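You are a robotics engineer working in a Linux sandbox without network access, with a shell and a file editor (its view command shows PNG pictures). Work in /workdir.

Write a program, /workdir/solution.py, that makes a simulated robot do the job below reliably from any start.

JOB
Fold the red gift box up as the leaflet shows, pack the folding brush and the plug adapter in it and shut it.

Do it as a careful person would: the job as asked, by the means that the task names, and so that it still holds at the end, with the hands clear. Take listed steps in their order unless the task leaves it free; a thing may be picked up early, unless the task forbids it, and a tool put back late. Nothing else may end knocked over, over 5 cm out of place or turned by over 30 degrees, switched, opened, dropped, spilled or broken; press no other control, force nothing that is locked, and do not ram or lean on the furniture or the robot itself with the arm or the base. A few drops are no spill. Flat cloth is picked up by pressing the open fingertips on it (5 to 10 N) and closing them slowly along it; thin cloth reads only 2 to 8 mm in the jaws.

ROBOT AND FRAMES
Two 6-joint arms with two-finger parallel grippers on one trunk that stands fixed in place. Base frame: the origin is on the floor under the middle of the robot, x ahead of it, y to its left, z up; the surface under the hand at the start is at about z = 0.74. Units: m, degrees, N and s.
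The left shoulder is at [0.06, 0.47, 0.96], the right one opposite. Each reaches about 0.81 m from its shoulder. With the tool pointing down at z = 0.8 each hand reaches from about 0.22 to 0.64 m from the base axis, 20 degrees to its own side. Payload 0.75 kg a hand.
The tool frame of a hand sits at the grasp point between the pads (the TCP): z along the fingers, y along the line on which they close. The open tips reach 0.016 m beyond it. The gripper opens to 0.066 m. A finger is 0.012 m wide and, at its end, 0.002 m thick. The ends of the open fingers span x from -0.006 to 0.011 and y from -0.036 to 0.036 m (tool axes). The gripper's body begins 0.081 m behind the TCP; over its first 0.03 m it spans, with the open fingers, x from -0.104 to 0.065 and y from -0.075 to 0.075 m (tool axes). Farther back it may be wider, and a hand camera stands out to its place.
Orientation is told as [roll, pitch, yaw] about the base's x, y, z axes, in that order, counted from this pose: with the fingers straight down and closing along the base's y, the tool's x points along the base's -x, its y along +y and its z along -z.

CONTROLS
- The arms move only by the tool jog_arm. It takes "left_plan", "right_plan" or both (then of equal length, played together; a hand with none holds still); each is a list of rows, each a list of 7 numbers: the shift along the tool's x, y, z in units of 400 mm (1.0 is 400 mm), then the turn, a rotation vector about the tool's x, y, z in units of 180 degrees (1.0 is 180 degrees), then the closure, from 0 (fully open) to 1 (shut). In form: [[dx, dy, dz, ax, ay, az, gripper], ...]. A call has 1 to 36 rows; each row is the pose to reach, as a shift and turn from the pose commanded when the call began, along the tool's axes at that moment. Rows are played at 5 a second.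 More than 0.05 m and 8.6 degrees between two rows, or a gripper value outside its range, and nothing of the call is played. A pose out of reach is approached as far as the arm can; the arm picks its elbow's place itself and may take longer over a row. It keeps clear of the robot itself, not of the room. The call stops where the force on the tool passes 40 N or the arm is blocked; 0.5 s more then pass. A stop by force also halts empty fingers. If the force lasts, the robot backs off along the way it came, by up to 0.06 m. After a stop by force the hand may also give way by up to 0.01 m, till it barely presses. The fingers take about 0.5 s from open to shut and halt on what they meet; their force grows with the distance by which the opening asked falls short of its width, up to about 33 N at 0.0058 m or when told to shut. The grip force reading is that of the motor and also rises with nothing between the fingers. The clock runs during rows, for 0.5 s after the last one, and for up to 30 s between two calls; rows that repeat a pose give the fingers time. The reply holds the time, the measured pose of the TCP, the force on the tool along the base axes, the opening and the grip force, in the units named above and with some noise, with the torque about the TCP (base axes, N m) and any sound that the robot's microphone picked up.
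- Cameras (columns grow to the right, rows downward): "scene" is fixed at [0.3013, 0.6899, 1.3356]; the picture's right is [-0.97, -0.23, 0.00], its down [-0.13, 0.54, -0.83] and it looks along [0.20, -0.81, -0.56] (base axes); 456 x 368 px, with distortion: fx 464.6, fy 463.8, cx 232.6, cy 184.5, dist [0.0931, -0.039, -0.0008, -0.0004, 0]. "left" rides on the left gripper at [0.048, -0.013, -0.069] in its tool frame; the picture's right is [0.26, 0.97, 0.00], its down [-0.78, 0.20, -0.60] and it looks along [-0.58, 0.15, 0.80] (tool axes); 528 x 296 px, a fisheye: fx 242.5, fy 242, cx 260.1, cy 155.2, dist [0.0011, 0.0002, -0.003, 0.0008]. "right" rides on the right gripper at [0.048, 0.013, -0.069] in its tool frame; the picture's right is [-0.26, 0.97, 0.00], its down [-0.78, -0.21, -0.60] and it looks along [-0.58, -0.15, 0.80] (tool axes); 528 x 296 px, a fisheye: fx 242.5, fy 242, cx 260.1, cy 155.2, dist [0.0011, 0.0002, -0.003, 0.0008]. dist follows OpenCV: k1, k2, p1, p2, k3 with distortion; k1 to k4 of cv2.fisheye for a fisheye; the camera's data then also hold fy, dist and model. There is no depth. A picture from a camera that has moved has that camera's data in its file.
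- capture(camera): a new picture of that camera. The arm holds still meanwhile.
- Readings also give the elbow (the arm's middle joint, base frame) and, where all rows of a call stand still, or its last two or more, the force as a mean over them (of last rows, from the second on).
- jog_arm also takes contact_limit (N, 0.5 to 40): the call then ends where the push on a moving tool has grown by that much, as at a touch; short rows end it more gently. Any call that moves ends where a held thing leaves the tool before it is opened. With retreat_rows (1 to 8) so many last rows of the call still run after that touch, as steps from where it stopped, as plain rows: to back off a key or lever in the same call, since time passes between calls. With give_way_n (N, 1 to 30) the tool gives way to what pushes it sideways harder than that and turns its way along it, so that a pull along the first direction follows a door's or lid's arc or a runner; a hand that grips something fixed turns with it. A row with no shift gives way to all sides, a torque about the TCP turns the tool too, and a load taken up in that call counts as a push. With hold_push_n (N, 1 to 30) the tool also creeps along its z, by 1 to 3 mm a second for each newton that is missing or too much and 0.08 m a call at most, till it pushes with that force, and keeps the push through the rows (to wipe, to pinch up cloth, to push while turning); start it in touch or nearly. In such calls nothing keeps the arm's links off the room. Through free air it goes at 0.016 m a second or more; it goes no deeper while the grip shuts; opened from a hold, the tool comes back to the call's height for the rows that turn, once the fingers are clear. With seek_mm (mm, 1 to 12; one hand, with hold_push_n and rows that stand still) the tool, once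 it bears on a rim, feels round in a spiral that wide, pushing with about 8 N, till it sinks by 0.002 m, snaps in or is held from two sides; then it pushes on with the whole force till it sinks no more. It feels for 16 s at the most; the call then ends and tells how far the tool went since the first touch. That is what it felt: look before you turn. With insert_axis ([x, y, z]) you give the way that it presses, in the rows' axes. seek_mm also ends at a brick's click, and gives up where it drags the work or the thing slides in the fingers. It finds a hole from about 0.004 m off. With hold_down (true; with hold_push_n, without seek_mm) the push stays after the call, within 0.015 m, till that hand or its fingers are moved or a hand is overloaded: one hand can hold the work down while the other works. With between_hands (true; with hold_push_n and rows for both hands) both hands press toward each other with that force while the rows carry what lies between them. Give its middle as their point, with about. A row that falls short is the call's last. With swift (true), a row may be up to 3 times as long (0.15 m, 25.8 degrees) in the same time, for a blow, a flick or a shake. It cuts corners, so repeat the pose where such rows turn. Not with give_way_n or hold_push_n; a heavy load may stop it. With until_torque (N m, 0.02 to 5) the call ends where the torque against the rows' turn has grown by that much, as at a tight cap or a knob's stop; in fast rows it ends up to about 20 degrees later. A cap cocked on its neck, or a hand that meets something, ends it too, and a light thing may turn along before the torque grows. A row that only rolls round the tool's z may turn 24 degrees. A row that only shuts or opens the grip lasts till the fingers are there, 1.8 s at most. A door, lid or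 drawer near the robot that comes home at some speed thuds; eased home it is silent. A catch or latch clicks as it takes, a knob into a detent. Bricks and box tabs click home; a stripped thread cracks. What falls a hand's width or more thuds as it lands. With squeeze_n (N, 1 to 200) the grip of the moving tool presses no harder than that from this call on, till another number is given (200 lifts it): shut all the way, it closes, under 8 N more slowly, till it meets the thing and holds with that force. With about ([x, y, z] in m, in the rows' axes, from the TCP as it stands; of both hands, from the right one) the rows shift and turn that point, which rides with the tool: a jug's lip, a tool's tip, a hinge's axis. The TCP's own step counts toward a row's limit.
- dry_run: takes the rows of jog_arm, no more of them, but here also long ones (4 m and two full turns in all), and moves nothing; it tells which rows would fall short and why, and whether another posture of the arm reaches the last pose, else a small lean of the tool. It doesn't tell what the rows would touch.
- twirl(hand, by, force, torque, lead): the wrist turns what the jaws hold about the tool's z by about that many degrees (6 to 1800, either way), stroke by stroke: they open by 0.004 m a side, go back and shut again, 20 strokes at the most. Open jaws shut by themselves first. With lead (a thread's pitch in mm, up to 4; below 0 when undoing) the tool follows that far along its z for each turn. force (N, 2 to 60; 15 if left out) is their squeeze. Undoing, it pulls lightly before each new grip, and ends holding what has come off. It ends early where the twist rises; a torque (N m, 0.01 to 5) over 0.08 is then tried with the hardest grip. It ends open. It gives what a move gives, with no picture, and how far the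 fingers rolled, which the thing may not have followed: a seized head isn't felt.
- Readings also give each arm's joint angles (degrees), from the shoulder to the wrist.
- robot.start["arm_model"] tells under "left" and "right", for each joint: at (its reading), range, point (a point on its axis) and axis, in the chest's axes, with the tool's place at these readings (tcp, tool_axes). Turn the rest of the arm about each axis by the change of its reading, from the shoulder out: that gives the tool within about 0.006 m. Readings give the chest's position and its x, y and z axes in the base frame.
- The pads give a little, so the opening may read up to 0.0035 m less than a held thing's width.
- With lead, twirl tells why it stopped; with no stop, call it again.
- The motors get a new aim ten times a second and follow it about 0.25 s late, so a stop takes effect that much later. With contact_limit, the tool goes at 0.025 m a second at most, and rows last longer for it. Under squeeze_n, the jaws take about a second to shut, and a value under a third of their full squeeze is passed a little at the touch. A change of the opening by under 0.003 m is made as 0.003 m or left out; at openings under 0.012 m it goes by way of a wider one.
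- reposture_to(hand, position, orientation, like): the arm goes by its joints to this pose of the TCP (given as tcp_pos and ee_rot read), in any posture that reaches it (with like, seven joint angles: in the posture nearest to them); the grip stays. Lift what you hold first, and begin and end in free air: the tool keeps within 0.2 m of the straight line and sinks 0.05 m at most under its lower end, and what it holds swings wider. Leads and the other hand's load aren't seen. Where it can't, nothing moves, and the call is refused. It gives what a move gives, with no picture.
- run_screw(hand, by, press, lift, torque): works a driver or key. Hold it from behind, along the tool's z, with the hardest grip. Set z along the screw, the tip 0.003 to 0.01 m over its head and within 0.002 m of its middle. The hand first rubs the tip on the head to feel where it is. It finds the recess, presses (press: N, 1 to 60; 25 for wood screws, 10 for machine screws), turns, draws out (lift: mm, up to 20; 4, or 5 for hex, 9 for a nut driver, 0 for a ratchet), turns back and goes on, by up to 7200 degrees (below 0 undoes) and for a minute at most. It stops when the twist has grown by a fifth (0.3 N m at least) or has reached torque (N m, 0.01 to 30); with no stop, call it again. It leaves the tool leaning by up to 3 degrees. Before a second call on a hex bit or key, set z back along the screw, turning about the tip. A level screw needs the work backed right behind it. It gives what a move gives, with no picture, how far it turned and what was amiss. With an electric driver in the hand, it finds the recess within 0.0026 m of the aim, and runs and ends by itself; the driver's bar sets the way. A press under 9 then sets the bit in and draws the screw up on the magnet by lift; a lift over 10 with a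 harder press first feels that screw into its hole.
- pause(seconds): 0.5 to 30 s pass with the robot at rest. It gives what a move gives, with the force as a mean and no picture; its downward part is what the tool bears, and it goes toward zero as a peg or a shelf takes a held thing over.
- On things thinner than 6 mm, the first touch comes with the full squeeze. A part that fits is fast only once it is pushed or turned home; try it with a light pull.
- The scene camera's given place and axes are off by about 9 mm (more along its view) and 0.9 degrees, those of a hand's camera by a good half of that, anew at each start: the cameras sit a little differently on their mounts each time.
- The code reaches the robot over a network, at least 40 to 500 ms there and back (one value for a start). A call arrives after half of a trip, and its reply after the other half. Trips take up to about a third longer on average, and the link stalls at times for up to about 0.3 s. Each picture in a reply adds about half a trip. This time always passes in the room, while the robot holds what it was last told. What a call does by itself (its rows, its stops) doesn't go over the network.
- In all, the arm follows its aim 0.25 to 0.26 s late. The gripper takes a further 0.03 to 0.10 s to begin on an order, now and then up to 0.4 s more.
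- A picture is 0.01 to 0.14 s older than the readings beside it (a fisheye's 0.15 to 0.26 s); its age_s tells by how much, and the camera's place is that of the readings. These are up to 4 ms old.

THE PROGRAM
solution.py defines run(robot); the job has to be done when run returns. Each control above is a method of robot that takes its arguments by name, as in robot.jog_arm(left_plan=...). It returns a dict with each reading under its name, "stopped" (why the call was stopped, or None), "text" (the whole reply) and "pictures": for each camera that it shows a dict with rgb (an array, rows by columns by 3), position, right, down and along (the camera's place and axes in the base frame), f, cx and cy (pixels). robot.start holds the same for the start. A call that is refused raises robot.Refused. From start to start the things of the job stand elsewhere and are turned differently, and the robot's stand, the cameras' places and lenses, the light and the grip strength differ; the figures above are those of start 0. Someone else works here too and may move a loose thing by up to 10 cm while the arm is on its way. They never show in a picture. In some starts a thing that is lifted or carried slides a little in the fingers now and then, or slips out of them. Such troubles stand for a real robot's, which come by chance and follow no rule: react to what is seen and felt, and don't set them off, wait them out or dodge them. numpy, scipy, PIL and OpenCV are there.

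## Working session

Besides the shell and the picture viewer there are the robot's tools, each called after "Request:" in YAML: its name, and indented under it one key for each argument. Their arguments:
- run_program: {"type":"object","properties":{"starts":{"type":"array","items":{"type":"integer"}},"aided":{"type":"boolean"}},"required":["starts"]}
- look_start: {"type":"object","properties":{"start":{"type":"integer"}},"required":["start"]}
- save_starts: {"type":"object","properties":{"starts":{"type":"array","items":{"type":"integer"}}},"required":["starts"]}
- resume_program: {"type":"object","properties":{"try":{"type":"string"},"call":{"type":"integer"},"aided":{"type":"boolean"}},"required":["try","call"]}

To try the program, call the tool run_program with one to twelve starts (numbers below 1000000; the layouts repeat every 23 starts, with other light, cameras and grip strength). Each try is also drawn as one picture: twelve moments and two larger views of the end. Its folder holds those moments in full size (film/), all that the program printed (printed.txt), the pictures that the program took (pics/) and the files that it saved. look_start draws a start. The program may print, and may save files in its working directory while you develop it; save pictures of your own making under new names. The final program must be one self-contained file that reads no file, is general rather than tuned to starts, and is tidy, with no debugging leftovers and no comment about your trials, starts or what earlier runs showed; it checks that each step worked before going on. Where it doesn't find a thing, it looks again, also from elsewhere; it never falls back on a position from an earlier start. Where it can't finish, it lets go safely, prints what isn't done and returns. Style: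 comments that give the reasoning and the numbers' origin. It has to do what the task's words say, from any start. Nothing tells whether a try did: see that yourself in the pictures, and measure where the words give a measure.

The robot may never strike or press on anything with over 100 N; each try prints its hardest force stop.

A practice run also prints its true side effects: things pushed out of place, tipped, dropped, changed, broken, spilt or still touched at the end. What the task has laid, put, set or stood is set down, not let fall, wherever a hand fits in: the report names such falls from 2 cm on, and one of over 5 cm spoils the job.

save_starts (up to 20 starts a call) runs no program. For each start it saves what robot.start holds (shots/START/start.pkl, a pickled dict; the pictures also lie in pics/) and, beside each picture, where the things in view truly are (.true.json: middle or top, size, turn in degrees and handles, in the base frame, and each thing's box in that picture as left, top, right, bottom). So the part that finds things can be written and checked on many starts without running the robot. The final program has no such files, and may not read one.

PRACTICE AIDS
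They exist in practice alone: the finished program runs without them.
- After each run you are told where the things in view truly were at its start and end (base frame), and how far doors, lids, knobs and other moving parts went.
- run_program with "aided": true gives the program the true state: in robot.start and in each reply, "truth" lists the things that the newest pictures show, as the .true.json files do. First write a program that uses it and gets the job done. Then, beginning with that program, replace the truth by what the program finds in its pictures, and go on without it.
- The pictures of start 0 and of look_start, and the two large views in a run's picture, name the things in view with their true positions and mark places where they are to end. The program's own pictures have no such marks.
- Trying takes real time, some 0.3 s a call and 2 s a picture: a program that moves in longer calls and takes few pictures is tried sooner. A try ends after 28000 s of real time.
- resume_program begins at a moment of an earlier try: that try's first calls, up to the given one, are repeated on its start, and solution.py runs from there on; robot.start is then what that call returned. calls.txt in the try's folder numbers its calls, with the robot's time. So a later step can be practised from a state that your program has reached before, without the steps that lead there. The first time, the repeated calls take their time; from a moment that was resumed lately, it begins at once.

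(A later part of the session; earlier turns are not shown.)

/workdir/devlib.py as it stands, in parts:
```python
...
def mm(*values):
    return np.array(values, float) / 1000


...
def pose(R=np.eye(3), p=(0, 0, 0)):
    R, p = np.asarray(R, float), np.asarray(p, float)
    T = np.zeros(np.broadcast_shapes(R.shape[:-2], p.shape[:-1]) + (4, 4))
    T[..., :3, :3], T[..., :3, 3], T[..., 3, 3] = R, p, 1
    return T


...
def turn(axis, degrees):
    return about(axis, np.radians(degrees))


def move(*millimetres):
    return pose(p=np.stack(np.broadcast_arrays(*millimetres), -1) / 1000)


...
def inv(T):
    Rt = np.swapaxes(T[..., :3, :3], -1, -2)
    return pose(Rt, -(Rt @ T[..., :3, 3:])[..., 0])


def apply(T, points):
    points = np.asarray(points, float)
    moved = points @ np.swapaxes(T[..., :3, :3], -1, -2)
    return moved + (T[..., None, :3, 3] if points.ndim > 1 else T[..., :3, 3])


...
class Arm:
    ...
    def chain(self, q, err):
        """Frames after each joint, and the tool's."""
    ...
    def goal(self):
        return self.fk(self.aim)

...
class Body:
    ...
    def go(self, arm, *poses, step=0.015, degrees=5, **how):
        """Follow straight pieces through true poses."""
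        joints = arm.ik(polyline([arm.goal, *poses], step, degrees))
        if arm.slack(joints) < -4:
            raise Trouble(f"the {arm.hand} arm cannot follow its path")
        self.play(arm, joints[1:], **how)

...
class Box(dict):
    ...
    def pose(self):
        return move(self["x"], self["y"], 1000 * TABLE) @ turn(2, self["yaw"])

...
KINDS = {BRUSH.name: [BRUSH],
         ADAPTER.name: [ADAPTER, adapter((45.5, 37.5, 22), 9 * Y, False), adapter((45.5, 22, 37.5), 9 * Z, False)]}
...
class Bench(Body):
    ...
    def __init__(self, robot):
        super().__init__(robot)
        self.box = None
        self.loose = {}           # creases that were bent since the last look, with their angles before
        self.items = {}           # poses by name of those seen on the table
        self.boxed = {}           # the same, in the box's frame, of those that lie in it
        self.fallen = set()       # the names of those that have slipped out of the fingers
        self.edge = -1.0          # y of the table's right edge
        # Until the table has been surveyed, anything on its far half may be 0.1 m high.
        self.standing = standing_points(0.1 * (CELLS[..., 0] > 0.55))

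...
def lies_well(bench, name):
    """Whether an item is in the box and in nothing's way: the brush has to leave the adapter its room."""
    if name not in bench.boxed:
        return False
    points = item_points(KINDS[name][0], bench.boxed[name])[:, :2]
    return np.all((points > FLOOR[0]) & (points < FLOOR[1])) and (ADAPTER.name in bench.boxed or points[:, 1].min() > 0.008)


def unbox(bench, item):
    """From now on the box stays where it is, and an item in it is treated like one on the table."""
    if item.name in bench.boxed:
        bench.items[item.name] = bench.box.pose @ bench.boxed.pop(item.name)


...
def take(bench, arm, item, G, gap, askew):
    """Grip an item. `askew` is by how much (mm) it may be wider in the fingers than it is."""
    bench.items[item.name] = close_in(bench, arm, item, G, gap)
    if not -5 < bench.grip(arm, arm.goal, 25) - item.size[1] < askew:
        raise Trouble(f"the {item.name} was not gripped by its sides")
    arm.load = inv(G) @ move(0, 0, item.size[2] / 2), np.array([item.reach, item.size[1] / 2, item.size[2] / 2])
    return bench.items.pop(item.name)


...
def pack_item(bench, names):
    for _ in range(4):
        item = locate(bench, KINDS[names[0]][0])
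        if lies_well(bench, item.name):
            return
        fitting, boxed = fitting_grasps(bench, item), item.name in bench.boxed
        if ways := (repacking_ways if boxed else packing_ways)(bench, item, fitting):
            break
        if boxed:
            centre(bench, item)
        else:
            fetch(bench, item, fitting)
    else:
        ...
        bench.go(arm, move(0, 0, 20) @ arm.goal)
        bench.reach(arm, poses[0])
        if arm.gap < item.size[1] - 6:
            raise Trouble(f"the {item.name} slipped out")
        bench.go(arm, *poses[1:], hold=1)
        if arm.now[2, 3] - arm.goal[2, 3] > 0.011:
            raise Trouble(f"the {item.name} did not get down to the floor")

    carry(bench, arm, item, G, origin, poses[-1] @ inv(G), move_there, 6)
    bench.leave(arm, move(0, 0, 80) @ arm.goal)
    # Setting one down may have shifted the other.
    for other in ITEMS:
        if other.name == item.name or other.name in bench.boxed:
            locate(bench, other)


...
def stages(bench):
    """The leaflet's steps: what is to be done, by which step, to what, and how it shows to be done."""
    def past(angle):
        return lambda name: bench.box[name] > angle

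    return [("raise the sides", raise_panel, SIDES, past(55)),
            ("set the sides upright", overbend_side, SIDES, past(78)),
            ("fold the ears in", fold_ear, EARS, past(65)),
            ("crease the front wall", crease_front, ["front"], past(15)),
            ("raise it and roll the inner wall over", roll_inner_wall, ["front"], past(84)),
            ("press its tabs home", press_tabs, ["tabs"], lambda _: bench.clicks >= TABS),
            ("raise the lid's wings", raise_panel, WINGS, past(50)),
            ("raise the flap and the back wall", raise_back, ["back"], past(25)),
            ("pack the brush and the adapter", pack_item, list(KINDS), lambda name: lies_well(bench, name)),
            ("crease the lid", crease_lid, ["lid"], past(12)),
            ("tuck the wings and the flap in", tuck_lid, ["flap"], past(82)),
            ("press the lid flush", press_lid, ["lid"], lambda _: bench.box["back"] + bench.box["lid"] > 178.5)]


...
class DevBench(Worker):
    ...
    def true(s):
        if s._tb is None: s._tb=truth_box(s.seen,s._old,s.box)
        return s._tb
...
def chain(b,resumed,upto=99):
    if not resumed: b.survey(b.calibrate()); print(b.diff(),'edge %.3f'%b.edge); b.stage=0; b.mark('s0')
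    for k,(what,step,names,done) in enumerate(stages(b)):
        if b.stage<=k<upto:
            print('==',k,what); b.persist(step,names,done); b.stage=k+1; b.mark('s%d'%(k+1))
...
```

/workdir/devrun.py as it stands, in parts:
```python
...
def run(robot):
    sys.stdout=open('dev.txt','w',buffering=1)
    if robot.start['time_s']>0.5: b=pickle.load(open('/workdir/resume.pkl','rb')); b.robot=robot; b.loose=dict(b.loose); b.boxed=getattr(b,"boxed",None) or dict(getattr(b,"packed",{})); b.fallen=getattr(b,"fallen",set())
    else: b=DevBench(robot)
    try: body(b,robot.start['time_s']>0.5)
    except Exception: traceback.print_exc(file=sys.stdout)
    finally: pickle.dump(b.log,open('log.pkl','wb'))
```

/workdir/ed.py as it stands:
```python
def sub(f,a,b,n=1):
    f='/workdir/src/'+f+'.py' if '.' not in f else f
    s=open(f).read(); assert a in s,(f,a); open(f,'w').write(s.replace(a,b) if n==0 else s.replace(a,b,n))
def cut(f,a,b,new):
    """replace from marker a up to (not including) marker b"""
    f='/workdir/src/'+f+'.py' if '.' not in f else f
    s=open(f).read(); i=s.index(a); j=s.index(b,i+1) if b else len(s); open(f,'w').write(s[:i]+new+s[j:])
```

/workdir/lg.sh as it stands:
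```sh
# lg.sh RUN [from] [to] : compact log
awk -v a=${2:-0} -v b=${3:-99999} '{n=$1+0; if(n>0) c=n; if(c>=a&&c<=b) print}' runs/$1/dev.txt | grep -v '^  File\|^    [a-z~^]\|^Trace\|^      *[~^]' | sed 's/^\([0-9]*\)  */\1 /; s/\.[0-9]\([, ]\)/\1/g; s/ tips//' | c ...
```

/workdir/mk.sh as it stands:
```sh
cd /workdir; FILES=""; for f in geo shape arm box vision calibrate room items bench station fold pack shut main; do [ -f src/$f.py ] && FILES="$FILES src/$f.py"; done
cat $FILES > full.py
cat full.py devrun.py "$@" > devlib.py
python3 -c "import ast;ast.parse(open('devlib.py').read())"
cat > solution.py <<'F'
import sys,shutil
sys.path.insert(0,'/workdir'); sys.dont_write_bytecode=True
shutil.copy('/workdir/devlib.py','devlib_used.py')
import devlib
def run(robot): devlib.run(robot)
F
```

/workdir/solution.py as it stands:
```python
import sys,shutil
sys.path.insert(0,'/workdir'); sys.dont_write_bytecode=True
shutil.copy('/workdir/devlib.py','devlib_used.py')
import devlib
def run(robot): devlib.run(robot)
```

```bash
cd /workdir; cut -c1-170 runs/103_start22/dev.txt
```

```text
== 8 pack the brush and the adapter
   find fold 0.71 [656.2 164.7]
   find fold 0.89 [658.6 166. ]
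664      l off 0,-1,0 tips 291.1,250.1,18.6 230.4,227.5,6.5 F -12,3,4 gap 65.9 (360 -26 -10.2) back~42 flap~40 RW=71 LW~72
665      l off 2,-1,1 tips 281.8,246.2,17.0 243.5,231.9,9.1 F -6,1,2 gap 41.6 (360 -26 -10.2) back~42 flap~40 RW=71 LW~72
666      l off 2,-1,0 tips 281.8,246.3,16.7 243.5,232.0,8.8 F -1,-0,1 gap 41.6 (360 -26 -10.2) back~42 flap~40 RW=71 LW~72
666   grip l off 2,-1,0 tips 281.8,246.3,16.7 243.5,232.0,8.8 F -1,-0,1 gap 41.6 (360 -26 -10.2) back~42 flap~40 RW=71 LW~72
667      l off 3,-1,-0 tips 218.7,279.5,16.1 180.4,265.3,8.0 F 5,-1,4 gap 41.6 (360 -26 -10.3) back=42 flap=40 RW=71 LW~72
668      l off 1,0,-2 tips 228.0,285.0,16.5 167.7,262.8,4.0 F 3,-0,1 gap 65.5 (360 -26 -10.3) back=42 flap=40 RW=71 LW~72
669      l off 1,1,-1 tips 227.4,285.8,62.8 167.2,263.0,50.5 F -1,-0,-2 gap 65.5 (360 -26 -10.3) back=42 flap=40 RW=71 LW~72
   find fold 0.76 [600.7 205.4]
672 station L 
   find fold 0.66 [601.8 200.8]
676      l off -1,-1,0 tips 164.1,259.2,5.3 228.6,270.4,5.4 F 1,0,2 gap 65.5 (360 -26 -10.3) back=42 flap=40 RW=71 LW~72
677      l off -3,-1,-3 tips 175.0,261.6,2.1 212.4,268.3,1.9 F -7,2,2 gap 38.0 (360 -26 -10.3) back=42 flap=40 RW=71 LW~72
678      l off -3,-1,-3 tips 175.0,261.6,2.1 212.4,268.3,1.9 F -11,3,3 gap 38.0 (360 -26 -10.3) back=42 flap=40 RW=71 LW~72
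678   grip l off -3,-1,-3 tips 175.0,261.6,2.1 212.4,268.3,1.9 F -11,3,3 gap 38.0 (360 -26 -10.3) back=42 flap=40 RW=71 LW~72
679      l off -1,-2,-3 tips 177.2,260.6,22.4 214.7,267.2,22.2 F -0,-0,-4 gap 38.0 (360 -26 -10.3) back=42 flap=40 RW=71 LW~72
680      l off 2,1,3 tips 180.5,270.7,127.5 217.9,277.3,127.8 F -3,1,-3 gap 38.0 (360 -26 -10.0) back~42 flap=40 RW=71 LW~72
682      l off -2,-1,-2 tips 1.4,16.7,136.4 0.6,54.7,136.5 F 7,-9,-1 gap 38.0 (360 -26 -10.2) back=42 flap~40 RW=71 LW=72
684      l off -2,-1,-1 tips 1.2,16.4,87.2 0.5,54.4,87.1 F 1,-2,2 gap 38.0 (360 -26 -10.3) back=42 flap~40 RW~71 LW=72
685      l off -1,-0,0 tips 2.3,25.1,8.1 1.4,63.1,8.1 F 1,-2,2 gap 38.0 (360 -26 -10.3) back=42 flap~40 RW~71 LW=72
686      l off -0,1,-2 tips 2.8,23.1,6.3 1.8,67.1,6.3 F 1,-2,1 gap 44.1 (360 -26 -10.3) back=42 flap~40 RW~71 LW=72
687      l off 0,-1,-1 tips 3.2,20.9,86.9 2.3,65.0,86.9 F 0,-1,-4 gap 44.1 (360 -26 -10.3) back=42 flap~40 RW~71 LW=72
   find fold 0.75 [363.7  19.2]
694 look 0.003 0.003 (364 -21 -9.0) back=40 lid=4 flap=42 RW=71 LW=73 | err 3 6 1.3 LFE-4
   find plug 0.75 [ 615.1 -153.9]
   find plug 0.76 [ 617.6 -152.3]
701      r off -0,-1,-1 tips 302.5,-61.8,15.8 247.9,-95.4,2.3 F -1,-0,2 gap 65.5 (360 -26 -10.2) back~42 flap=40 RW=71 LW=72
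702      r off -2,-1,-7 tips 289.7,-68.7,7.5 256.9,-89.1,-0.3 F -1,-1,1 gap 39.5 (360 -26 -10.2) back~42 flap=40 RW=71 LW=72
703      r off -2,-1,-7 tips 289.6,-68.7,7.5 256.8,-89.1,-0.3 F -1,-1,1 gap 39.5 (360 -26 -10.2) back~42 flap=40 RW=71 LW=72
703   grip r off -2,-1,-7 tips 289.6,-68.7,7.5 256.8,-89.1,-0.3 F -1,-1,1 gap 39.5 (360 -26 -10.2) back~42 flap=40 RW=71 LW=72
704      r off -0,-1,-2 tips 240.4,-79.1,11.9 207.9,-100.2,3.9 F -1,0,1 gap 39.5 (360 -26 -10.2) back~42 flap=40 RW=71 LW=72
705      r off -0,-1,-3 tips 250.9,-72.4,14.1 197.2,-107.4,0.7 F 1,0,1 gap 65.5 (360 -26 -10.2) back~42 flap=40 RW=71 LW=72
706      r off 1,-0,-0 tips 252.2,-71.7,62.2 198.7,-106.8,48.4 F -1,-0,-3 gap 65.5 (360 -26 -10.2) back~42 flap=40 RW=71 LW=72
   find plug 0.76 [ 564.  -153.7]
709 station R 
   find plug 0.67 [ 563.7 -154.5]
713      r off 0,-0,-0 tips 250.5,-71.4,5.0 196.0,-107.7,4.8 F 1,1,2 gap 65.5 (360 -26 -10.2) back~42 flap=40 RW=71 LW=72
714      r off -1,-1,-3 tips 237.3,-80.1,2.3 206.5,-100.6,2.3 F 2,2,3 gap 37.0 (360 -26 -10.2) back~42 flap=40 RW=71 LW=72
715      r off -1,-1,-3 tips 237.5,-80.0,2.4 206.7,-100.5,2.4 F 6,5,4 gap 37.0 (360 -26 -10.2) back~42 flap=40 RW=71 LW=72
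715   grip r off -1,-1,-3 tips 237.5,-80.0,2.4 206.7,-100.5,2.4 F 6,5,4 gap 37.0 (360 -26 -10.2) back~42 flap=40 RW=71 LW=72
716      r off 1,-0,-1 tips 239.4,-79.6,24.4 208.7,-100.2,24.5 F 0,0,-3 gap 37.0 (360 -26 -10.2) back~42 flap=40 RW=71 LW=72
717      r off -1,1,1 tips -29.5,11.7,88.0 -28.5,-24.9,93.3 F 5,12,-1 gap 37.0 (360 -26 -10.3) back=42 flap~40 RW~71 LW=72
719      r off 2,0,-0 tips -26.8,7.7,7.3 -26.0,-28.9,12.5 F -1,1,2 gap 37.0 (360 -26 -10.3) back=42 flap=40 RW~71 LW~72
720      r off 1,-2,-3 tips -28.1,8.1,3.8 -27.1,-34.3,10.2 F -1,-2,2 gap 42.9 (360 -26 -10.3) back=42 flap=40 RW~71 LW~72
721      r off 2,0,1 tips -26.5,10.7,88.2 -25.2,-31.8,94.0 F -1,0,-4 gap 42.9 (360 -26 -10.3) back=42 flap~40 RW~71 LW=72
   find fold 0.65 [363.3  19.1]
   find plug 0.83 [332.4 -31.4]
734 look 0.003 0.003 (364 -21 -8.9) back=40 lid=4 flap=42 RW=71 LW=73 | err 4 6 1.4 LFE-4
MARK s9 734 pics 134 wall 549 cpu 5 sim 1350
```

```bash
cd /workdir; cat > exp_drop.py <<'E'
DROPS={'folding brush':(-20,-35,25,-30),'plug adapter':(20,30,30,-30)}
_reach=DevBench.reach
def reach2(s,arm,goal,gap=None):
    _reach(s,arm,goal,gap)
    f=sys._getframe(1)
    if f.f_code.co_name=='move_there':
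        n=f.f_locals['item'].name
        if n in DROPS:
            dx,dy,yaw,dz=DROPS.pop(n); F=s.box.pose
            T=pose(p=F[:3,:3]@mm(dx,dy,dz)+arm.goal[:3,3])@turn(2,yaw)@pose(p=-arm.goal[:3,3])@arm.goal
            T0=move(0,0,-dz)@T
            s.go(arm,T0); s.go(arm,arm.goal,gap=60,hold=5); s.go(arm,arm.goal,gap=0,hold=5); print('DROPPED',n)
DevBench.reach=reach2
_loc=locate
def locate(b,it):
    r=_loc(b,it); t=[t for t in b.seen if t['name']==it.name]
    T=b.boxed.get(it.name)
    print('  located',it.name,KINDS[it.name].index(r) if False else [k is r for k in KINDS[it.name]],None if T is None else (T[:2,3]*1000,np.degrees(np.arctan2(T[1,0],T[0,0]))),t and (apply(inv(b.true.pose),np.array([t[0]['centre']]))[0]*1000,t[0]['yaw']-b.true['yaw'],t[0].get('tilt')))
    return r
def body(b,resumed):
    b.verbose=True; chain(b,resumed,9)
E
sh mk.sh exp_drop.py; cp runs/099_start22/ck_s8_657.pkl resume.pkl
```

```text
(no output)
```

Request:
resume_program:
  try: "099_start22"
  call: 657
  aided: true

```text
start 22: the program ran to its end; ended at 1429 s after 130 calls; force stops 0; side effects: gb adapter was dropped, not set down; plug adapter was let fall 7 cm into its place; picture: runs/104_start22/film.png
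truly, at the start (base frame, m): red gift box middle [0.357, -0.088, 0.741], turned 37.0 degrees; folding brush middle [0.66, 0.152, 0.75], turned 73.0 degrees; red gift box inside top [0.356, -0.087, 0.743], turned 37.0 degrees; plug adapter middle [0.616, -0.172, 0.751], turned -158.0 degrees; red gift box left front ear middle [0.318, -0.234, 0.741], turned to -0.0 degrees (shut 90.0, open 0.0); red gift box front wall middle [0.415, -0.164, 0.741], turned to -0.0 degrees (shut 90.0, open 0.0); red gift box wall top middle [0.435, -0.189, 0.741], turned to -0.0 degrees (shut 90.0, open 0.0); red gift box left side middle [0.262, -0.161, 0.741], turned to 0.0 degrees (shut 90.0, open 0.0); red gift box inner wall middle [0.454, -0.214, 0.741], turned to -0.0 degrees (shut 90.0, open 0.0); red gift box right lid wing middle [0.329, 0.127, 0.741], turned to 0.0 degrees (shut 90.0, open 0.0); red gift box right back ear middle [0.397, 0.058, 0.741], turned to 0.0 degrees (shut 90.0, open 0.0); red gift box lid middle [0.245, 0.059, 0.741], turned to -0.0 degrees (shut 90.0, open 0.0); red gift box back wall middle [0.3, -0.012, 0.741], turned to -0.0 degrees (shut 90.0, open 0.0); red gift box lid flap middle [0.193, 0.127, 0.741], turned to -0.0 degrees (shut 90.0, open 0.0); red gift box left back ear middle [0.206, -0.087, 0.741], turned to 0.0 degrees (shut 90.0, open 0.0); red gift box right front ear middle [0.509, -0.089, 0.741], turned to -0.0 degrees (shut 90.0, open 0.0)
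truly, at the end (base frame, m): red gift box middle [0.36, -0.026, 0.741], turned -10.0 degrees; folding brush middle [0.368, 0.015, 0.753], turned -14.0 degrees; red gift box inside top [0.36, -0.025, 0.743], turned -10.0 degrees; plug adapter middle [0.362, -0.036, 0.754], turned 82.0 degrees; red gift box lid flap middle [0.396, 0.173, 0.887], turned to 40.2 degrees (shut 90.0, open 0.0); red gift box left lid wing middle [0.293, 0.131, 0.838], turned to 72.1 degrees (shut 90.0, open 0.0); red gift box lid middle [0.387, 0.125, 0.821], turned to 0.4 degrees (shut 90.0, open 0.0); red gift box wall top middle [0.349, -0.089, 0.799], turned to 81.1 degrees (shut 90.0, open 0.0); red gift box inner wall middle [0.349, -0.085, 0.771], turned to 98.1 degrees (shut 90.0, open 0.0); red gift box front wall middle [0.348, -0.092, 0.77], turned to 89.6 degrees (shut 90.0, open 0.0); red gift box left side middle [0.27, -0.01, 0.77], turned to 89.9 degrees (shut 90.0, open 0.0); red gift box right lid wing middle [0.478, 0.098, 0.838], turned to 71.4 degrees (shut 90.0, open 0.0); red gift box left back ear middle [0.31, 0.049, 0.77], turned to 86.5 degrees (shut 90.0, open 0.0); red gift box back wall middle [0.376, 0.06, 0.761], turned to 42.1 degrees (shut 90.0, open 0.0); red gift box right side middle [0.45, -0.043, 0.77], turned to 89.8 degrees (shut 90.0, open 0.0); red gift box right back ear middle [0.433, 0.026, 0.77], turned to 86.3 degrees (shut 90.0, open 0.0)
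truly, parts that move: red gift box left front ear turns from 90 (shut) to 0 (open) degrees: -0 at the start, -0 to 89.6 on the way, 89.6 at the end; red gift box front wall turns from 90 (shut) to 0 (open) degrees: -0 at the start, -0 to 89.6 on the way, 89.6 at the end; red gift box wall top turns from 90 (shut) to 0 (open) degrees: -0 at the start, -0 to 81.1 on the way, 81.1 at the end; red gift box left side turns from 90 (shut) to 0 (open) degrees: 0 at the start, 0 to 89.9 on the way, 89.9 at the end; red gift box inner wall turns from 90 (shut) to 0 (open) degrees: -0 at the start, -0 to 98.1 on the way, 98.1 at the end; red gift box right lid wing turns from 90 (shut) to 0 (open) degrees: 0 at the start, 0 to 71.4 on the way, 71.4 at the end; red gift box right back ear turns from 90 (shut) to 0 (open) degrees: 0 at the start, 0 to 86.4 on the way, 86.3 at the end; red gift box lid turns from 90 (shut) to 0 (open) degrees: -0 at the start, -0 to 0.4 on the way, 0.4 at the end
```

```bash
cd /workdir; cut -c1-150 runs/104_start22/dev.txt | sed 's/ back.*//' | tail -n +12
```

```text
   find fold 0.77 [600.8 215.2]
  located folding brush [True] None (array([202.5, 268.2,  10. ]), 110.0, 0)
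672 station L 
   find fold 0.76 [603.2 210.9]
676      l off -1,-0,0 tips 164.7,264.5,4.6 226.4,287.7,4.5 F -1,1,2 gap 65.9 (360 -26 -10.3)
677      l off -1,-1,-2 tips 177.4,268.8,2.7 213.2,282.3,2.6 F -2,1,3 gap 38.2 (360 -26 -10.3)
678      l off -1,-1,-2 tips 177.4,268.8,2.7 213.2,282.1,2.6 F -3,1,3 gap 38.2 (360 -26 -10.3)
678   grip l off -1,-1,-2 tips 177.4,268.8,2.7 213.2,282.1,2.6 F -3,1,3 gap 38.2 (360 -26 -10.3)
679      l off -1,-1,-3 tips 178.0,268.4,21.9 213.8,281.9,21.7 F 0,-0,-4 gap 38.2 (360 -26 -10.3)
680      l off 1,1,-1 tips 179.0,276.4,112.9 214.7,289.9,112.8 F -0,-0,-4 gap 38.2 (360 -26 -10.0)
681      l off 0,1,-1 tips 1.1,56.5,86.4 1.9,18.3,86.3 F 9,-9,-2 gap 38.2 (360 -26 -10.3)
683      l off -0,-1,-1 tips -26.1,15.7,86.7 -9.3,-18.6,86.8 F -5,6,-0 gap 38.2 (360 -26 -10.3)
684      l off -0,-2,-0 tips -30.9,24.7,87.2 -4.4,-29.4,87.4 F -7,8,0 gap 60.2 (360 -26 -10.3)
685      l off -0,-1,-0 tips -17.5,-2.1,87.0 -17.5,-2.1,87.0 F -5,6,0 gap 0.0 (360 -26 -10.3)
DROPPED folding brush
Starting the step over: the folding brush slipped out.
686      l off 1,-2,-2 tips -20.0,4.5,85.3 -12.9,-9.9,85.5 F 1,-0,1 gap 16.0 (360 -26 -10.3)
687      l off 0,-2,2 tips -17.4,6.3,129.1 -10.2,-8.0,129.1 F -1,-0,-2 gap 16.0 (360 -26 -10.3)
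697 look 0.002 0.002 (364 -20 -8.9)
   find fold 0.33 [342.8 -24.9]
   find fold 0.53 [344.9 -24.4]
  located folding brush [True] (array([-17.8,  -7.3]), np.float64(26.399334302837296)) (array([-16. ,  -7.7,  13. ]), np.float64(26.27536114414557), 0
705 station L 
   find fold 0.83 [343.2 -24.2]
710      l off 1,2,-2 tips -28.6,23.0,5.8 -4.9,-22.1,5.8 F -1,2,2 gap 50.9 (360 -26 -10.3)
711      l off -1,3,-4 tips -27.3,19.0,4.0 -9.6,-14.6,3.6 F -6,7,2 gap 38.0 (360 -26 -10.3)
712      l off -1,3,-4 tips -27.3,18.8,4.0 -9.6,-14.8,3.6 F -6,8,2 gap 38.0 (360 -26 -10.3)
712   grip l off -1,3,-4 tips -27.3,18.8,4.0 -9.6,-14.8,3.6 F -6,8,2 gap 38.0 (360 -26 -10.3)
713      l off 0,1,-1 tips -26.0,16.8,26.2 -8.3,-16.8,26.2 F -0,-1,-4 gap 38.0 (360 -26 -10.3)
714      l off -1,-1,-1 tips -20.2,18.7,116.5 -2.5,-15.0,116.4 F 1,-0,-4 gap 38.0 (360 -26 -10.3)
715      l off 0,1,-0 tips 0.8,56.9,87.2 1.8,18.9,87.1 F 10,-10,-3 gap 38.0 (360 -26 -10.3)
717      l off -1,0,1 tips -0.1,64.0,8.9 0.8,26.0,8.9 F 1,-1,0 gap 38.0 (360 -26 -10.3)
718      l off -2,2,-1 tips -1.8,68.5,6.4 -0.7,24.4,6.2 F -3,2,2 gap 44.1 (360 -26 -10.3)
719      l off 0,-0,-0 tips 0.8,66.5,87.5 2.0,22.4,87.4 F -0,0,-3 gap 44.1 (360 -26 -10.3)
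   find fold 0.74 [370.1  19. ]
  located folding brush [True] (array([ 0.4, 39.5]), np.float64(-0.10066569716270304)) (array([ 1. , 39.1, 13. ]), np.float64(0.30775307497821736), 0)
728 look 0.003 0.003 (363 -20 -9.0)
   find plug 0.75 [ 615.5 -154. ]
  located plug adapter [True, False, False] None (array([277.9, -97.5,  11. ]), np.float64(-147.67754684341392), 0)
   find plug 0.76 [ 617.6 -152.3]
735      r off 0,-0,1 tips 302.1,-59.6,18.1 249.5,-96.1,4.4 F 1,3,2 gap 65.5 (360 -26 -10.3)
736      r off -1,-1,-3 tips 291.0,-67.9,11.3 259.3,-89.7,3.2 F 1,1,3 gap 39.3 (360 -26 -10.3)
737      r off -1,-1,-3 tips 291.0,-68.0,11.3 259.4,-89.9,3.2 F -0,1,3 gap 39.3 (360 -26 -10.3)
737   grip r off -1,-1,-3 tips 291.0,-68.0,11.3 259.4,-89.9,3.2 F -0,1,3 gap 39.3 (360 -26 -10.3)
738      r off -1,0,-2 tips 239.8,-77.8,12.4 207.4,-98.6,4.4 F 2,0,0 gap 39.3 (360 -26 -10.3)
739      r off -2,-0,-4 tips 250.1,-71.3,12.7 195.8,-106.2,-0.7 F 3,2,1 gap 65.9 (360 -26 -10.3)
740      r off -0,1,-0 tips 251.5,-69.9,62.2 197.4,-105.0,48.4 F -0,1,-4 gap 65.9 (360 -26 -10.3)
   find plug 0.76 [ 564.1 -153.5]
  located plug adapter [True, False, False] None (array([ 224.8, -107.2,   11. ]), np.float64(-148.67754684341392), 0)
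743 station R 
   find plug 0.69 [ 565.  -153.2]
747      r off 1,-1,1 tips 253.7,-72.2,5.3 196.7,-105.3,5.2 F -0,1,2 gap 65.9 (360 -26 -10.3)
748      r off -1,-2,-4 tips 239.4,-80.4,0.8 207.4,-99.1,1.1 F -2,-1,2 gap 37.0 (360 -26 -10.3)
749      r off -1,-2,-4 tips 239.5,-80.4,0.8 207.5,-99.0,1.1 F -0,0,3 gap 37.0 (360 -26 -10.3)
749   grip r off -1,-2,-4 tips 239.5,-80.4,0.8 207.5,-99.0,1.1 F -0,0,3 gap 37.0 (360 -26 -10.3)
750      r off 1,-1,-1 tips 241.2,-79.5,23.8 209.2,-98.1,24.0 F -0,-0,-4 gap 37.0 (360 -26 -10.3)
751      r off -4,1,1 tips -32.5,12.2,87.8 -31.4,-24.4,92.8 F 5,10,-1 gap 37.0 (360 -26 -10.3)
753      r off 0,-0,-0 tips -16.4,37.4,86.5 2.6,6.1,91.8 F -5,-11,-0 gap 37.0 (360 -26 -10.3)
754      r off 1,0,-0 tips -21.5,47.8,84.9 9.4,-2.9,93.4 F -1,-4,0 gap 60.0 (360 -27 -10.3)
755      r off 1,0,0 tips -6.2,22.5,89.6 -6.2,22.5,89.6 F -2,-6,0 gap 0.0 (360 -27 -10.3)
DROPPED plug adapter
Starting the step over: the plug adapter slipped out.
756      r off 1,1,-0 tips -10.3,29.6,88.2 -2.1,16.1,90.5 F -2,-5,0 gap 16.0 (360 -27 -10.3)
757      r off 0,-0,-1 tips -10.6,28.9,127.8 -2.3,15.4,130.1 F -5,-9,-1 gap 16.0 (360 -27 -10.3)
761 look 0.002 0.002 (363 -21 -9.0)
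   find plug 0.38 [351.2 -58.1]
   find plug 0.78 [351.8 -55.6]
   find plug 0.62 [348. -56.]
  located plug adapter [False, True, False] (array([ -5.8, -36.5]), np.float64(-0.9604999700128611)) (array([  3. , -38.5,  14. ]), np.float64(90.3088
766 station L 
   find plug 0.70 [349.  -54.8]
771      l off 1,1,1 tips -12.8,-27.6,27.3 2.5,-30.6,27.3 F 2,-1,2 gap 15.6 (360 -27 -10.3)
772      l off 0,1,-1 tips -12.9,-27.2,26.0 2.4,-30.4,26.0 F -4,5,10 gap 15.6 (360 -27 -10.3)
773      l off 2,4,-0 tips -12.7,0.2,26.3 2.7,-2.5,26.3 F 6,-8,4 gap 15.6 (360 -27 -10.3)
774      l off 3,2,-2 tips -11.6,-2.5,70.0 3.8,-5.0,70.0 F 0,-1,-5 gap 15.6 (360 -26 -10.3)
780 look 0.002 0.002 (364 -20 -9.0)
   find plug 0.50 [355.7 -26.5]
   find plug 0.82 [356.7 -25.8]
   find plug 0.65 [354.7 -31.9]
  located plug adapter [False, True, False] (array([-6. , -6.5]), np.float64(0.47204543239507285)) (array([ 3.8, -9. , 14. ]), np.float64(92.320162391
787 look 0.003 0.003 (364 -20 -9.0)
MARK s9 787 pics 144 wall 571 cpu 8 sim 1428
```

```bash
cd /workdir; python3 - <<'E'
from ed import *
sub('pack','''def unbox(bench, item):''','''def packed(bench, name):
    """One that has fallen into the box is taken up and set down anew, unless that fails time and again."""
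    return lies_well(bench, name) and (name in bench.laid or bench.failures > 3)


def unbox(bench, item):''')
sub('pack','''        if lies_well(bench, item.name):
            return''','''        if packed(bench, item.name):
            return''')
sub('pack','''    return bench.items.pop(item.name)
''','''    bench.laid.discard(item.name)
    return bench.items.pop(item.name)
''')
sub('pack','''move_there, 6)
''','''move_there, 6)
    bench.laid.add(item.name)
''')
sub('bench','''        self.edge = -1.0 ''','''        self.laid = set()         # and of those that the fingers have set down in the box
        self.edge = -1.0 ''')
sub('main','lambda name: lies_well(bench, name)','lambda name: packed(bench, name)')
sub('devrun.py','b.fallen=getattr(b,"fallen",set())','b.fallen=getattr(b,"fallen",set()); b.laid=getattr(b,"laid",set(b.boxed))')
E
sh mk.sh exp_drop.py; cat f1.txt
```

```text
0 15s shifts 7 rows 4158 |rpaR(360,-144,-20)(370,-150,-20)pRpp|osipRR|feaRRRp(355,-150,-20)pR|cfrRp|rin(340,-110,-0)Rp|pta|rpaL(310,-250,-30)pRpp|rbap(310,10,-0)pL|pit~f564,98~LR|cliLp|tli(385,50,80)L|pliL
1 13s shifts 3 rows 3748 |rpaRpRpp|osiRpR|feapLRR(310,10,-20)L|cfr(344,10,-12)Rp|rinRp|pta|rpaLL|rbapL|pitR~p595,198~LLOW1/53|cliLp|tlip(382,47,74)LLOW4/-3|pliL
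2 15s shifts 6 rows 4138 |rpaR(400,-170,-0)R|osiRpR|feaRRpR(355,-170,0)R|cfrRp|rin(340,-110,0)Rp|pta|rpaL(325,-270,-20)pRpp|rbap(325,10,0)pL|pit~f521,-44~RR|cliLp|tli(385,50,80)L|pliL
3 13s shifts 5 rows 3827 |rpaR(415,-110,-10)pR|osipRR|feaRpRRp(310,-10,-10)L|cfrRp|rinRp|pta|rpaL(325,-50,-20)L|rbapL|pit~f574,133~LRLOW1/20|cliLp|tli(371,26,56)(385,50,80)L|pliL
4 15s shifts 10 rows 4110 |rpaL(350,-44,34)(370,-70,30)R|osiR(355,10,30)L|feaLR(385,-30,30)pL(355,-50,20)R|cfr(400,30,20)Rp|rinRp|pta|rpa(400,30,30)L(445,30,120)R|rba(348,49,-166)pRLOW16/-2|pitL~p545,-117~R|cliRp|tli(385,50,80)L|pliL
5 14s shifts 6 rows 4069 |rpapLppL|osiLpL|feaLpLR(370,-90,30)R|cfr(400,-90,20)Rp|rinRp|pta|rpaL(400,-90,-0)L|rba(370,30,0)L|pit(355,30,0)LDRAG654,142~~f569,111~LRp|cliLp|tli(385,50,80)L|pliL
6 13s shifts 6 rows 4003 |rpaR(370,-30,-40)pRpp|osiLR|feaRpLR(310,-70,-40)R|cfr(370,-50,-10)Rp|rinp(370,-10,0)Rp|pta|rpaL(400,-10,0)L|rbapL|pit~f597,147~L~p587,-126~R|cliLp|tli(385,50,80)L|pliL
7 22s shifts 14 rows 4310 |rpa(295,-70,-29)R~p595,-135~(310,-90,-30)(355,50,-90)pL|osiR(340,-70,-40)pR|feaR(340,-90,-20)pL(310,-30,0)L(315,3,3)(325,70,10)pL|cfrp(325,-12,4)(325,-30,-0)Rp|rinRp|pta|rpaL(325,-90,-20)L|rba(310,-70,-20)pL|pitRR|cliLp|tli(370,25,59)(385,50,80)L|pliL
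8 16s shifts 6 rows 4008 |rpaR(400,-150,0)pR|osiRpR|feaRRpR(355,-170,-0)R|cfrRp|rin(340,-110,0)Rp|pta|rpaL(325,-270,-20)pRpp|rbap(325,10,-0)pL|pit~f509,-43~RR|cliLp|tli(385,50,80)L|pliL
9 14s shifts 6 rows 3888 |rpaR(400,-130,-0)R|osipRR|feaRRpRp(310,-30,0)L|cfr(325,-50,-0)Rp|rinRp|pta|rpaL(400,-110,-0)L|rba(310,-10,0)pL|pit~f543,106~LRLOW-1/41|cliLp|tli(385,50,80)L|pliL
10 21s shifts 6 rows 3993 |rpaRpR|osiRR|feaRRpR(370,-190,-20)R|cfrRp|rin(340,-170,-0)Rp|pta|rpa(340,-170,10)L(325,-270,-20)pRpp|rbap(310,-10,0)pL|pit~f516,37~LR|cliLp|tli(370,10,80)L|pliL
11 13s shifts 8 rows 4074 |rpaR(378,-64,6)(400,-70,10)R|osiR(370,-90,10)R|feaRRpR(310,-50,10)L|cfr(370,-50,10)Rp|rinRp|pta|rpaL(400,-110,-0)L|rba(310,-10,0)pL|pit~f560,96~LR|cliLp|tli(385,50,80)L|pliL
12 21s shifts 11 rows 4309 |rpaR(306,-3,10)(310,50,10)(370,90,20)pLpp|osiLpL|feaRpL(340,90,20)Lp(310,10,10)R|cfr(318,-10,5)(325,-30,-0)Rp|rinRp|pta|rpaL(325,-90,-20)L|rba(310,-70,-20)pL|pit~f571,107~LR|cliLp|tli(370,25,59)(385,50,80)L|pliL
13 16s shifts 7 rows 4240 |rpaR(400,-130,10)R|osiRR|feaRRpR(340,-150,10)R|cfr(370,-150,10)Rp|rin(370,-110,10)Rp|pta|rpaL(310,-250,-30)pRpp|rbap(310,10,0)pL|pit~f579,-166~R~p545,-87~R|cliLp|tli(385,50,80)L|pliL
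14 13s shifts 6 rows 4031 |rpaR(400,-90,-0)R|osipRR|feaRpRR(340,-10,-0)LLOW-1/30|cfrRp|rinRp|pta|rpa(325,-10,10)L(400,-70,-0)L|rba(370,30,-0)L|pit~f525,-58~R~p606,-227~R|cliLp|tli(385,50,80)L|pliL
15 12s shifts 5 rows 4064 |rpaR(370,-10,30)L|osiRLpp|feaLRpL(340,-30,20)R|cfr(400,-30,20)RpLOW35/-3|rinRp|pta|rpaL(400,-30,-0)L|rbapL|pit~f592,143~L~p574,-124~R|cliLp|tli(385,50,80)L|pliL
16 15s shifts 6 rows 4123 |rpaR(389,-169,-0)pRpp|osipRR|feaRRpR(355,-170,-0)R|cfrRp|rin(340,-110,0)Rp|pta|rpaL(310,-250,-30)pRpp|rbap(310,10,0)pL|pit~f533,85~LR|cliLp|tli(385,50,80)L|pliL
17 11s shifts 4 rows 4034 |rpapLppL|osipLL|feaLRpLp(340,-30,20)R|cfr(400,-30,20)RpLOW35/-3|rinRp|pta|rpaL(400,-30,0)L|rbapL|pit~f588,171~LR|cliLp|tli(385,50,80)L|pliL
18 17s shifts 6 rows 4069 |rpaR(400,-170,20)R|osiRR|feaRRpR(400,-210,20)R|cfrRp|rin(370,-170,20)Rp|pta|rpaL(325,-270,-20)pRpp|rbap(310,-10,0)pL|pit~f499,-19~pR~p540,-96~R|cliLp|tli(370,10,80)L|pliL
19 14s shifts 8 rows 4187 |rpaR(351,-152,21)RLOW13/-3|osiRR|feaRR(385,-150,20)pR(340,-150,10)R|cfr(370,-150,10)Rp|rin(370,-110,10)Rp|pta|rpaL(400,-110,-0)L|rba(370,30,0)pL|pit~f547,68~L~p629,-253~R|cliLp|tli(385,50,80)L|pliL
20 12s shifts 7 rows 3908 |rpaR(368,-39,1)(400,-70,10)R|osiR(357,-59,10)R|feaRRpL(340,-30,10)L|cfr(370,-30,10)RpLOW36/-3|rinRp|pta|rpaL(370,-30,-10)L|rbapL|pitLR|cliLp|tli(385,50,80)L|pliL
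21 12s shifts 6 rows 3751 |rpaR(370,-90,-30)pRpp|osiRpR|feapLRR(325,-90,-40)R|cfr(355,-90,-10)Rp|rinRp|pta|rpaL(355,-90,0)L|rba(325,10,0)L|pitRR|cliLp|tli(385,50,80)L|pliL
22 13s shifts 5 rows 4017 |rpa(385,-10,37)LpLpp|osiRL|feaLpLRp(340,-30,20)RLOW3/-3|cfrp(400,-30,20)RpLOW6/-3|rinRp|pta|rpaL(400,-30,-0)L|rbapL|pit~f570,152~L~p583,-164~R|cliLp|tli(385,50,80)L|pliL
```

Request:
resume_program:
  try: "099_start22"
  call: 657
  aided: true

```text
start 22: the program ran to its end; ended at 1452 s after 147 calls; force stops 0; side effects: gb brush was dropped, not set down; folding brush was let fall 7 cm into its place; picture: runs/105_start22/film.png
truly, at the start (base frame, m): red gift box middle [0.357, -0.088, 0.741], turned 37.0 degrees; folding brush middle [0.66, 0.152, 0.75], turned 73.0 degrees; red gift box inside top [0.356, -0.087, 0.743], turned 37.0 degrees; plug adapter middle [0.616, -0.172, 0.751], turned -158.0 degrees; red gift box left front ear middle [0.318, -0.234, 0.741], turned to -0.0 degrees (shut 90.0, open 0.0); red gift box front wall middle [0.415, -0.164, 0.741], turned to -0.0 degrees (shut 90.0, open 0.0); red gift box wall top middle [0.435, -0.189, 0.741], turned to -0.0 degrees (shut 90.0, open 0.0); red gift box left side middle [0.262, -0.161, 0.741], turned to 0.0 degrees (shut 90.0, open 0.0); red gift box inner wall middle [0.454, -0.214, 0.741], turned to -0.0 degrees (shut 90.0, open 0.0); red gift box right lid wing middle [0.329, 0.127, 0.741], turned to 0.0 degrees (shut 90.0, open 0.0); red gift box right back ear middle [0.397, 0.058, 0.741], turned to 0.0 degrees (shut 90.0, open 0.0); red gift box lid middle [0.245, 0.059, 0.741], turned to -0.0 degrees (shut 90.0, open 0.0); red gift box back wall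 middle [0.3, -0.012, 0.741], turned to -0.0 degrees (shut 90.0, open 0.0); red gift box lid flap middle [0.193, 0.127, 0.741], turned to -0.0 degrees (shut 90.0, open 0.0); red gift box left back ear middle [0.206, -0.087, 0.741], turned to 0.0 degrees (shut 90.0, open 0.0); red gift box right front ear middle [0.509, -0.089, 0.741], turned to -0.0 degrees (shut 90.0, open 0.0)
truly, at the end (base frame, m): red gift box middle [0.36, -0.026, 0.741], turned -10.0 degrees; folding brush middle [0.369, 0.012, 0.753], turned -9.0 degrees; red gift box inside top [0.361, -0.025, 0.743], turned -10.0 degrees; plug adapter middle [0.315, -0.036, 0.754], turned -100.0 degrees; red gift box lid flap middle [0.396, 0.173, 0.887], turned to 40.2 degrees (shut 90.0, open 0.0); red gift box left lid wing middle [0.294, 0.131, 0.838], turned to 72.1 degrees (shut 90.0, open 0.0); red gift box lid middle [0.388, 0.126, 0.821], turned to 0.4 degrees (shut 90.0, open 0.0); red gift box wall top middle [0.349, -0.089, 0.799], turned to 81.1 degrees (shut 90.0, open 0.0); red gift box inner wall middle [0.35, -0.085, 0.771], turned to 98.1 degrees (shut 90.0, open 0.0); red gift box front wall middle [0.348, -0.092, 0.77], turned to 89.6 degrees (shut 90.0, open 0.0); red gift box left side middle [0.27, -0.01, 0.77], turned to 89.9 degrees (shut 90.0, open 0.0); red gift box right lid wing middle [0.478, 0.098, 0.838], turned to 71.4 degrees (shut 90.0, open 0.0); red gift box left back ear middle [0.311, 0.049, 0.77], turned to 86.5 degrees (shut 90.0, open 0.0); red gift box back wall middle [0.376, 0.06, 0.761], turned to 42.2 degrees (shut 90.0, open 0.0); red gift box right side middle [0.45, -0.043, 0.77], turned to 89.8 degrees (shut 90.0, open 0.0); red gift box right back ear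 middle [0.433, 0.027, 0.77], turned to 86.4 degrees (shut 90.0, open 0.0)
truly, parts that move: red gift box left front ear turns from 90 (shut) to 0 (open) degrees: -0 at the start, -0 to 89.6 on the way, 89.6 at the end; red gift box front wall turns from 90 (shut) to 0 (open) degrees: -0 at the start, -0 to 89.6 on the way, 89.6 at the end; red gift box wall top turns from 90 (shut) to 0 (open) degrees: -0 at the start, -0 to 81.1 on the way, 81.1 at the end; red gift box left side turns from 90 (shut) to 0 (open) degrees: 0 at the start, 0 to 89.9 on the way, 89.9 at the end; red gift box inner wall turns from 90 (shut) to 0 (open) degrees: -0 at the start, -0 to 98.1 on the way, 98.1 at the end; red gift box right lid wing turns from 90 (shut) to 0 (open) degrees: 0 at the start, 0 to 71.4 on the way, 71.4 at the end; red gift box right back ear turns from 90 (shut) to 0 (open) degrees: 0 at the start, 0 to 86.4 on the way, 86.4 at the end; red gift box lid turns from 90 (shut) to 0 (open) degrees: -0 at the start, -0 to 0.4 on the way, 0.4 at the end
```

```bash
cd /workdir; cut -c1-170 runs/105_start22/dev.txt | sed 's/ back.*//;s/np.float64//g' | sed -n '/DROPPED plug/,$p'
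```

```text
DROPPED plug adapter
Starting the step over: the plug adapter slipped out.
773      r off 1,1,0 tips 50.7,33.2,89.2 59.0,19.7,91.4 F -1,-2,1 gap 16.0 (360 -26 -10.3)
774      r off -1,1,1 tips 39.9,34.2,128.9 48.2,20.7,131.1 F 0,-1,-3 gap 16.0 (360 -26 -10.3)
779 look 0.003 0.003 (363 -21 -9.0)
   find plug 0.33 [421.3 -32.8]
   find plug 0.84 [421.3 -32.8]
   find plug 0.70 [416.4 -33.3]
  located plug adapter [False, True, False] (array([59.3, -3. ]), (-154.00290749511717)) (array([51.3, -8.6, 14. ]), (-62.69282546388952), 180)
782 station R 
   find plug 0.93 [421.8 -33.1]
787      r off 2,1,3 tips 53.7,27.3,12.5 75.8,-15.0,17.2 F -0,2,4 gap 47.9 (360 -26 -10.3)
788      r off 2,-0,0 tips 56.4,21.5,10.0 73.8,-11.9,13.9 F -1,-2,3 gap 37.8 (360 -26 -10.3)
789      r off 2,-0,0 tips 56.4,21.4,10.0 73.8,-12.0,13.9 F -2,-3,4 gap 37.8 (360 -26 -10.3)
789   grip r off 2,-0,0 tips 56.4,21.4,10.0 73.8,-12.0,13.9 F -2,-3,4 gap 37.8 (360 -26 -10.3)
790      r off 1,1,-1 tips 55.8,22.5,29.0 73.2,-10.9,32.7 F 0,1,-5 gap 37.8 (360 -26 -10.3)
791      r off -1,0,1 tips 29.0,18.8,116.6 46.7,-14.4,120.3 F -0,-0,-3 gap 37.8 (360 -26 -10.3)
792      r off -1,2,-0 tips -27.2,13.1,88.7 -27.1,-23.6,97.8 F -1,-10,-0 gap 37.8 (360 -26 -10.3)
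794      r off -2,1,1 tips -27.9,9.0,10.3 -27.9,-27.8,19.2 F -1,3,5 gap 37.8 (360 -26 -10.3)
795      r off -2,-1,-2 tips -27.8,10.2,6.1 -27.7,-32.3,16.9 F -1,-3,2 gap 43.9 (360 -26 -10.3)
796      r off -1,-0,1 tips -27.0,11.1,89.1 -27.2,-31.6,99.4 F 0,-0,-4 gap 43.9 (360 -26 -10.3)
   find fold 0.62 [370.3  19.9]
  located folding brush [True] (array([ 0.7, 41. ]), (2.9970925048828594)) (array([ 1.9, 39.3, 13. ]), (1.3071745361104785), 0)
   find plug 0.48 [327.3 -29.1]
   find plug 0.82 [327.3 -29.1]
   find plug 0.68 [324.1 -30.8]
  located plug adapter [False, True, False] (array([-34.1, -14.1]), (178.49709250488286)) (array([-42.6, -17.6,  14. ]), (-89.69282546388952), 180)
804 look 0.003 0.003 (363 -20 -9.0)
MARK s9 804 pics 147 wall 582 cpu 8 sim 1452
```

```bash
cd /workdir; cut -c1-170 runs/105_start22/dev.txt | sed 's/ back.*//;s/np.float64//g' | sed -n '/DROPPED fold/,/located plug/p'
```

```text
DROPPED folding brush
Starting the step over: the folding brush slipped out.
703      l off 0,-1,0 tips -20.6,5.5,87.8 -13.5,-8.9,87.8 F -5,6,0 gap 16.0 (360 -26 -10.3)
704      l off 1,-1,1 tips -17.1,7.5,127.9 -10.0,-6.8,127.9 F -1,0,-3 gap 16.0 (360 -26 -10.3)
714 look 0.002 0.002 (364 -20 -8.9)
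   find fold 0.33 [346.2 -24. ]
   find fold 0.52 [345.7 -24.3]
  located folding brush [True] (array([-17.1,  -7. ]), (24.94499548946283)) (array([-16.1,  -6.7,  13. ]), (26.27536114414557), 0)
722 station L 
   find fold 0.80 [344.2 -23.7]
727      l off 1,0,1 tips -27.9,21.8,9.4 -4.6,-23.2,14.7 F 1,-0,2 gap 50.9 (360 -26 -10.3)
728      l off -0,1,-1 tips -25.9,17.4,8.2 -8.1,-17.1,12.1 F -2,3,3 gap 39.0 (360 -26 -10.3)
729      l off -0,1,-1 tips -25.8,17.4,8.2 -8.0,-17.1,12.1 F -2,2,4 gap 39.0 (360 -26 -10.3)
729   grip l off -0,1,-1 tips -25.8,17.4,8.2 -8.0,-17.1,12.1 F -2,2,4 gap 39.0 (360 -26 -10.3)
730      l off 1,-0,-1 tips -25.1,16.6,28.1 -7.2,-17.9,31.9 F -0,1,-4 gap 39.0 (360 -26 -10.3)
731      l off -1,-1,-2 tips -21.1,23.9,76.2 -3.3,-10.6,80.0 F -0,-1,-3 gap 39.0 (360 -26 -10.3)
732      l off 1,0,-0 tips 0.7,56.7,88.6 2.6,18.0,92.6 F -9,7,-0 gap 39.0 (360 -26 -10.3)
734      l off -0,-0,-0 tips -0.2,63.8,8.7 1.3,25.0,12.6 F 1,-1,2 gap 39.0 (360 -26 -10.3)
735      l off -1,1,-4 tips -1.0,67.6,5.0 0.8,23.1,9.6 F 2,-2,1 gap 44.8 (360 -26 -10.3)
736      l off 1,0,-1 tips 0.8,67.3,88.1 2.7,22.7,92.6 F 0,1,-3 gap 44.8 (360 -26 -10.3)
   find fold 0.75 [371.4  18. ]
  located folding brush [True] (array([ 1.7, 38.7]), (-0.055004510537169767)) (array([ 2.1, 38.3, 13. ]), (1.3077530749782174), 0)
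745 look 0.003 0.003 (364 -20 -8.9)
   find plug 0.77 [ 615.5 -154. ]
  located plug adapter [True, False, False] None (array([277.9, -97.5,  11. ]), (-147.67754684341392), 0)
```

```bash
cd /workdir; cat > exp.py <<'E'
def body(b,resumed):
    b.verbose=True; chain(b,resumed,12)
E
sh mk.sh exp.py; cat sm.sh
```

```text
# sm.sh RUN : events only
sh lg.sh $1 ${2:-0} ${3:-99999} | grep -v ' off \|glance\|anchor\|MARK\|station\|^==\|find \|look 0.00[0-9] 0.00[0-9] \|look 0.01[0-9] 0.01[0-9] \|shifted\|held thing left' | cut -c1-150
```

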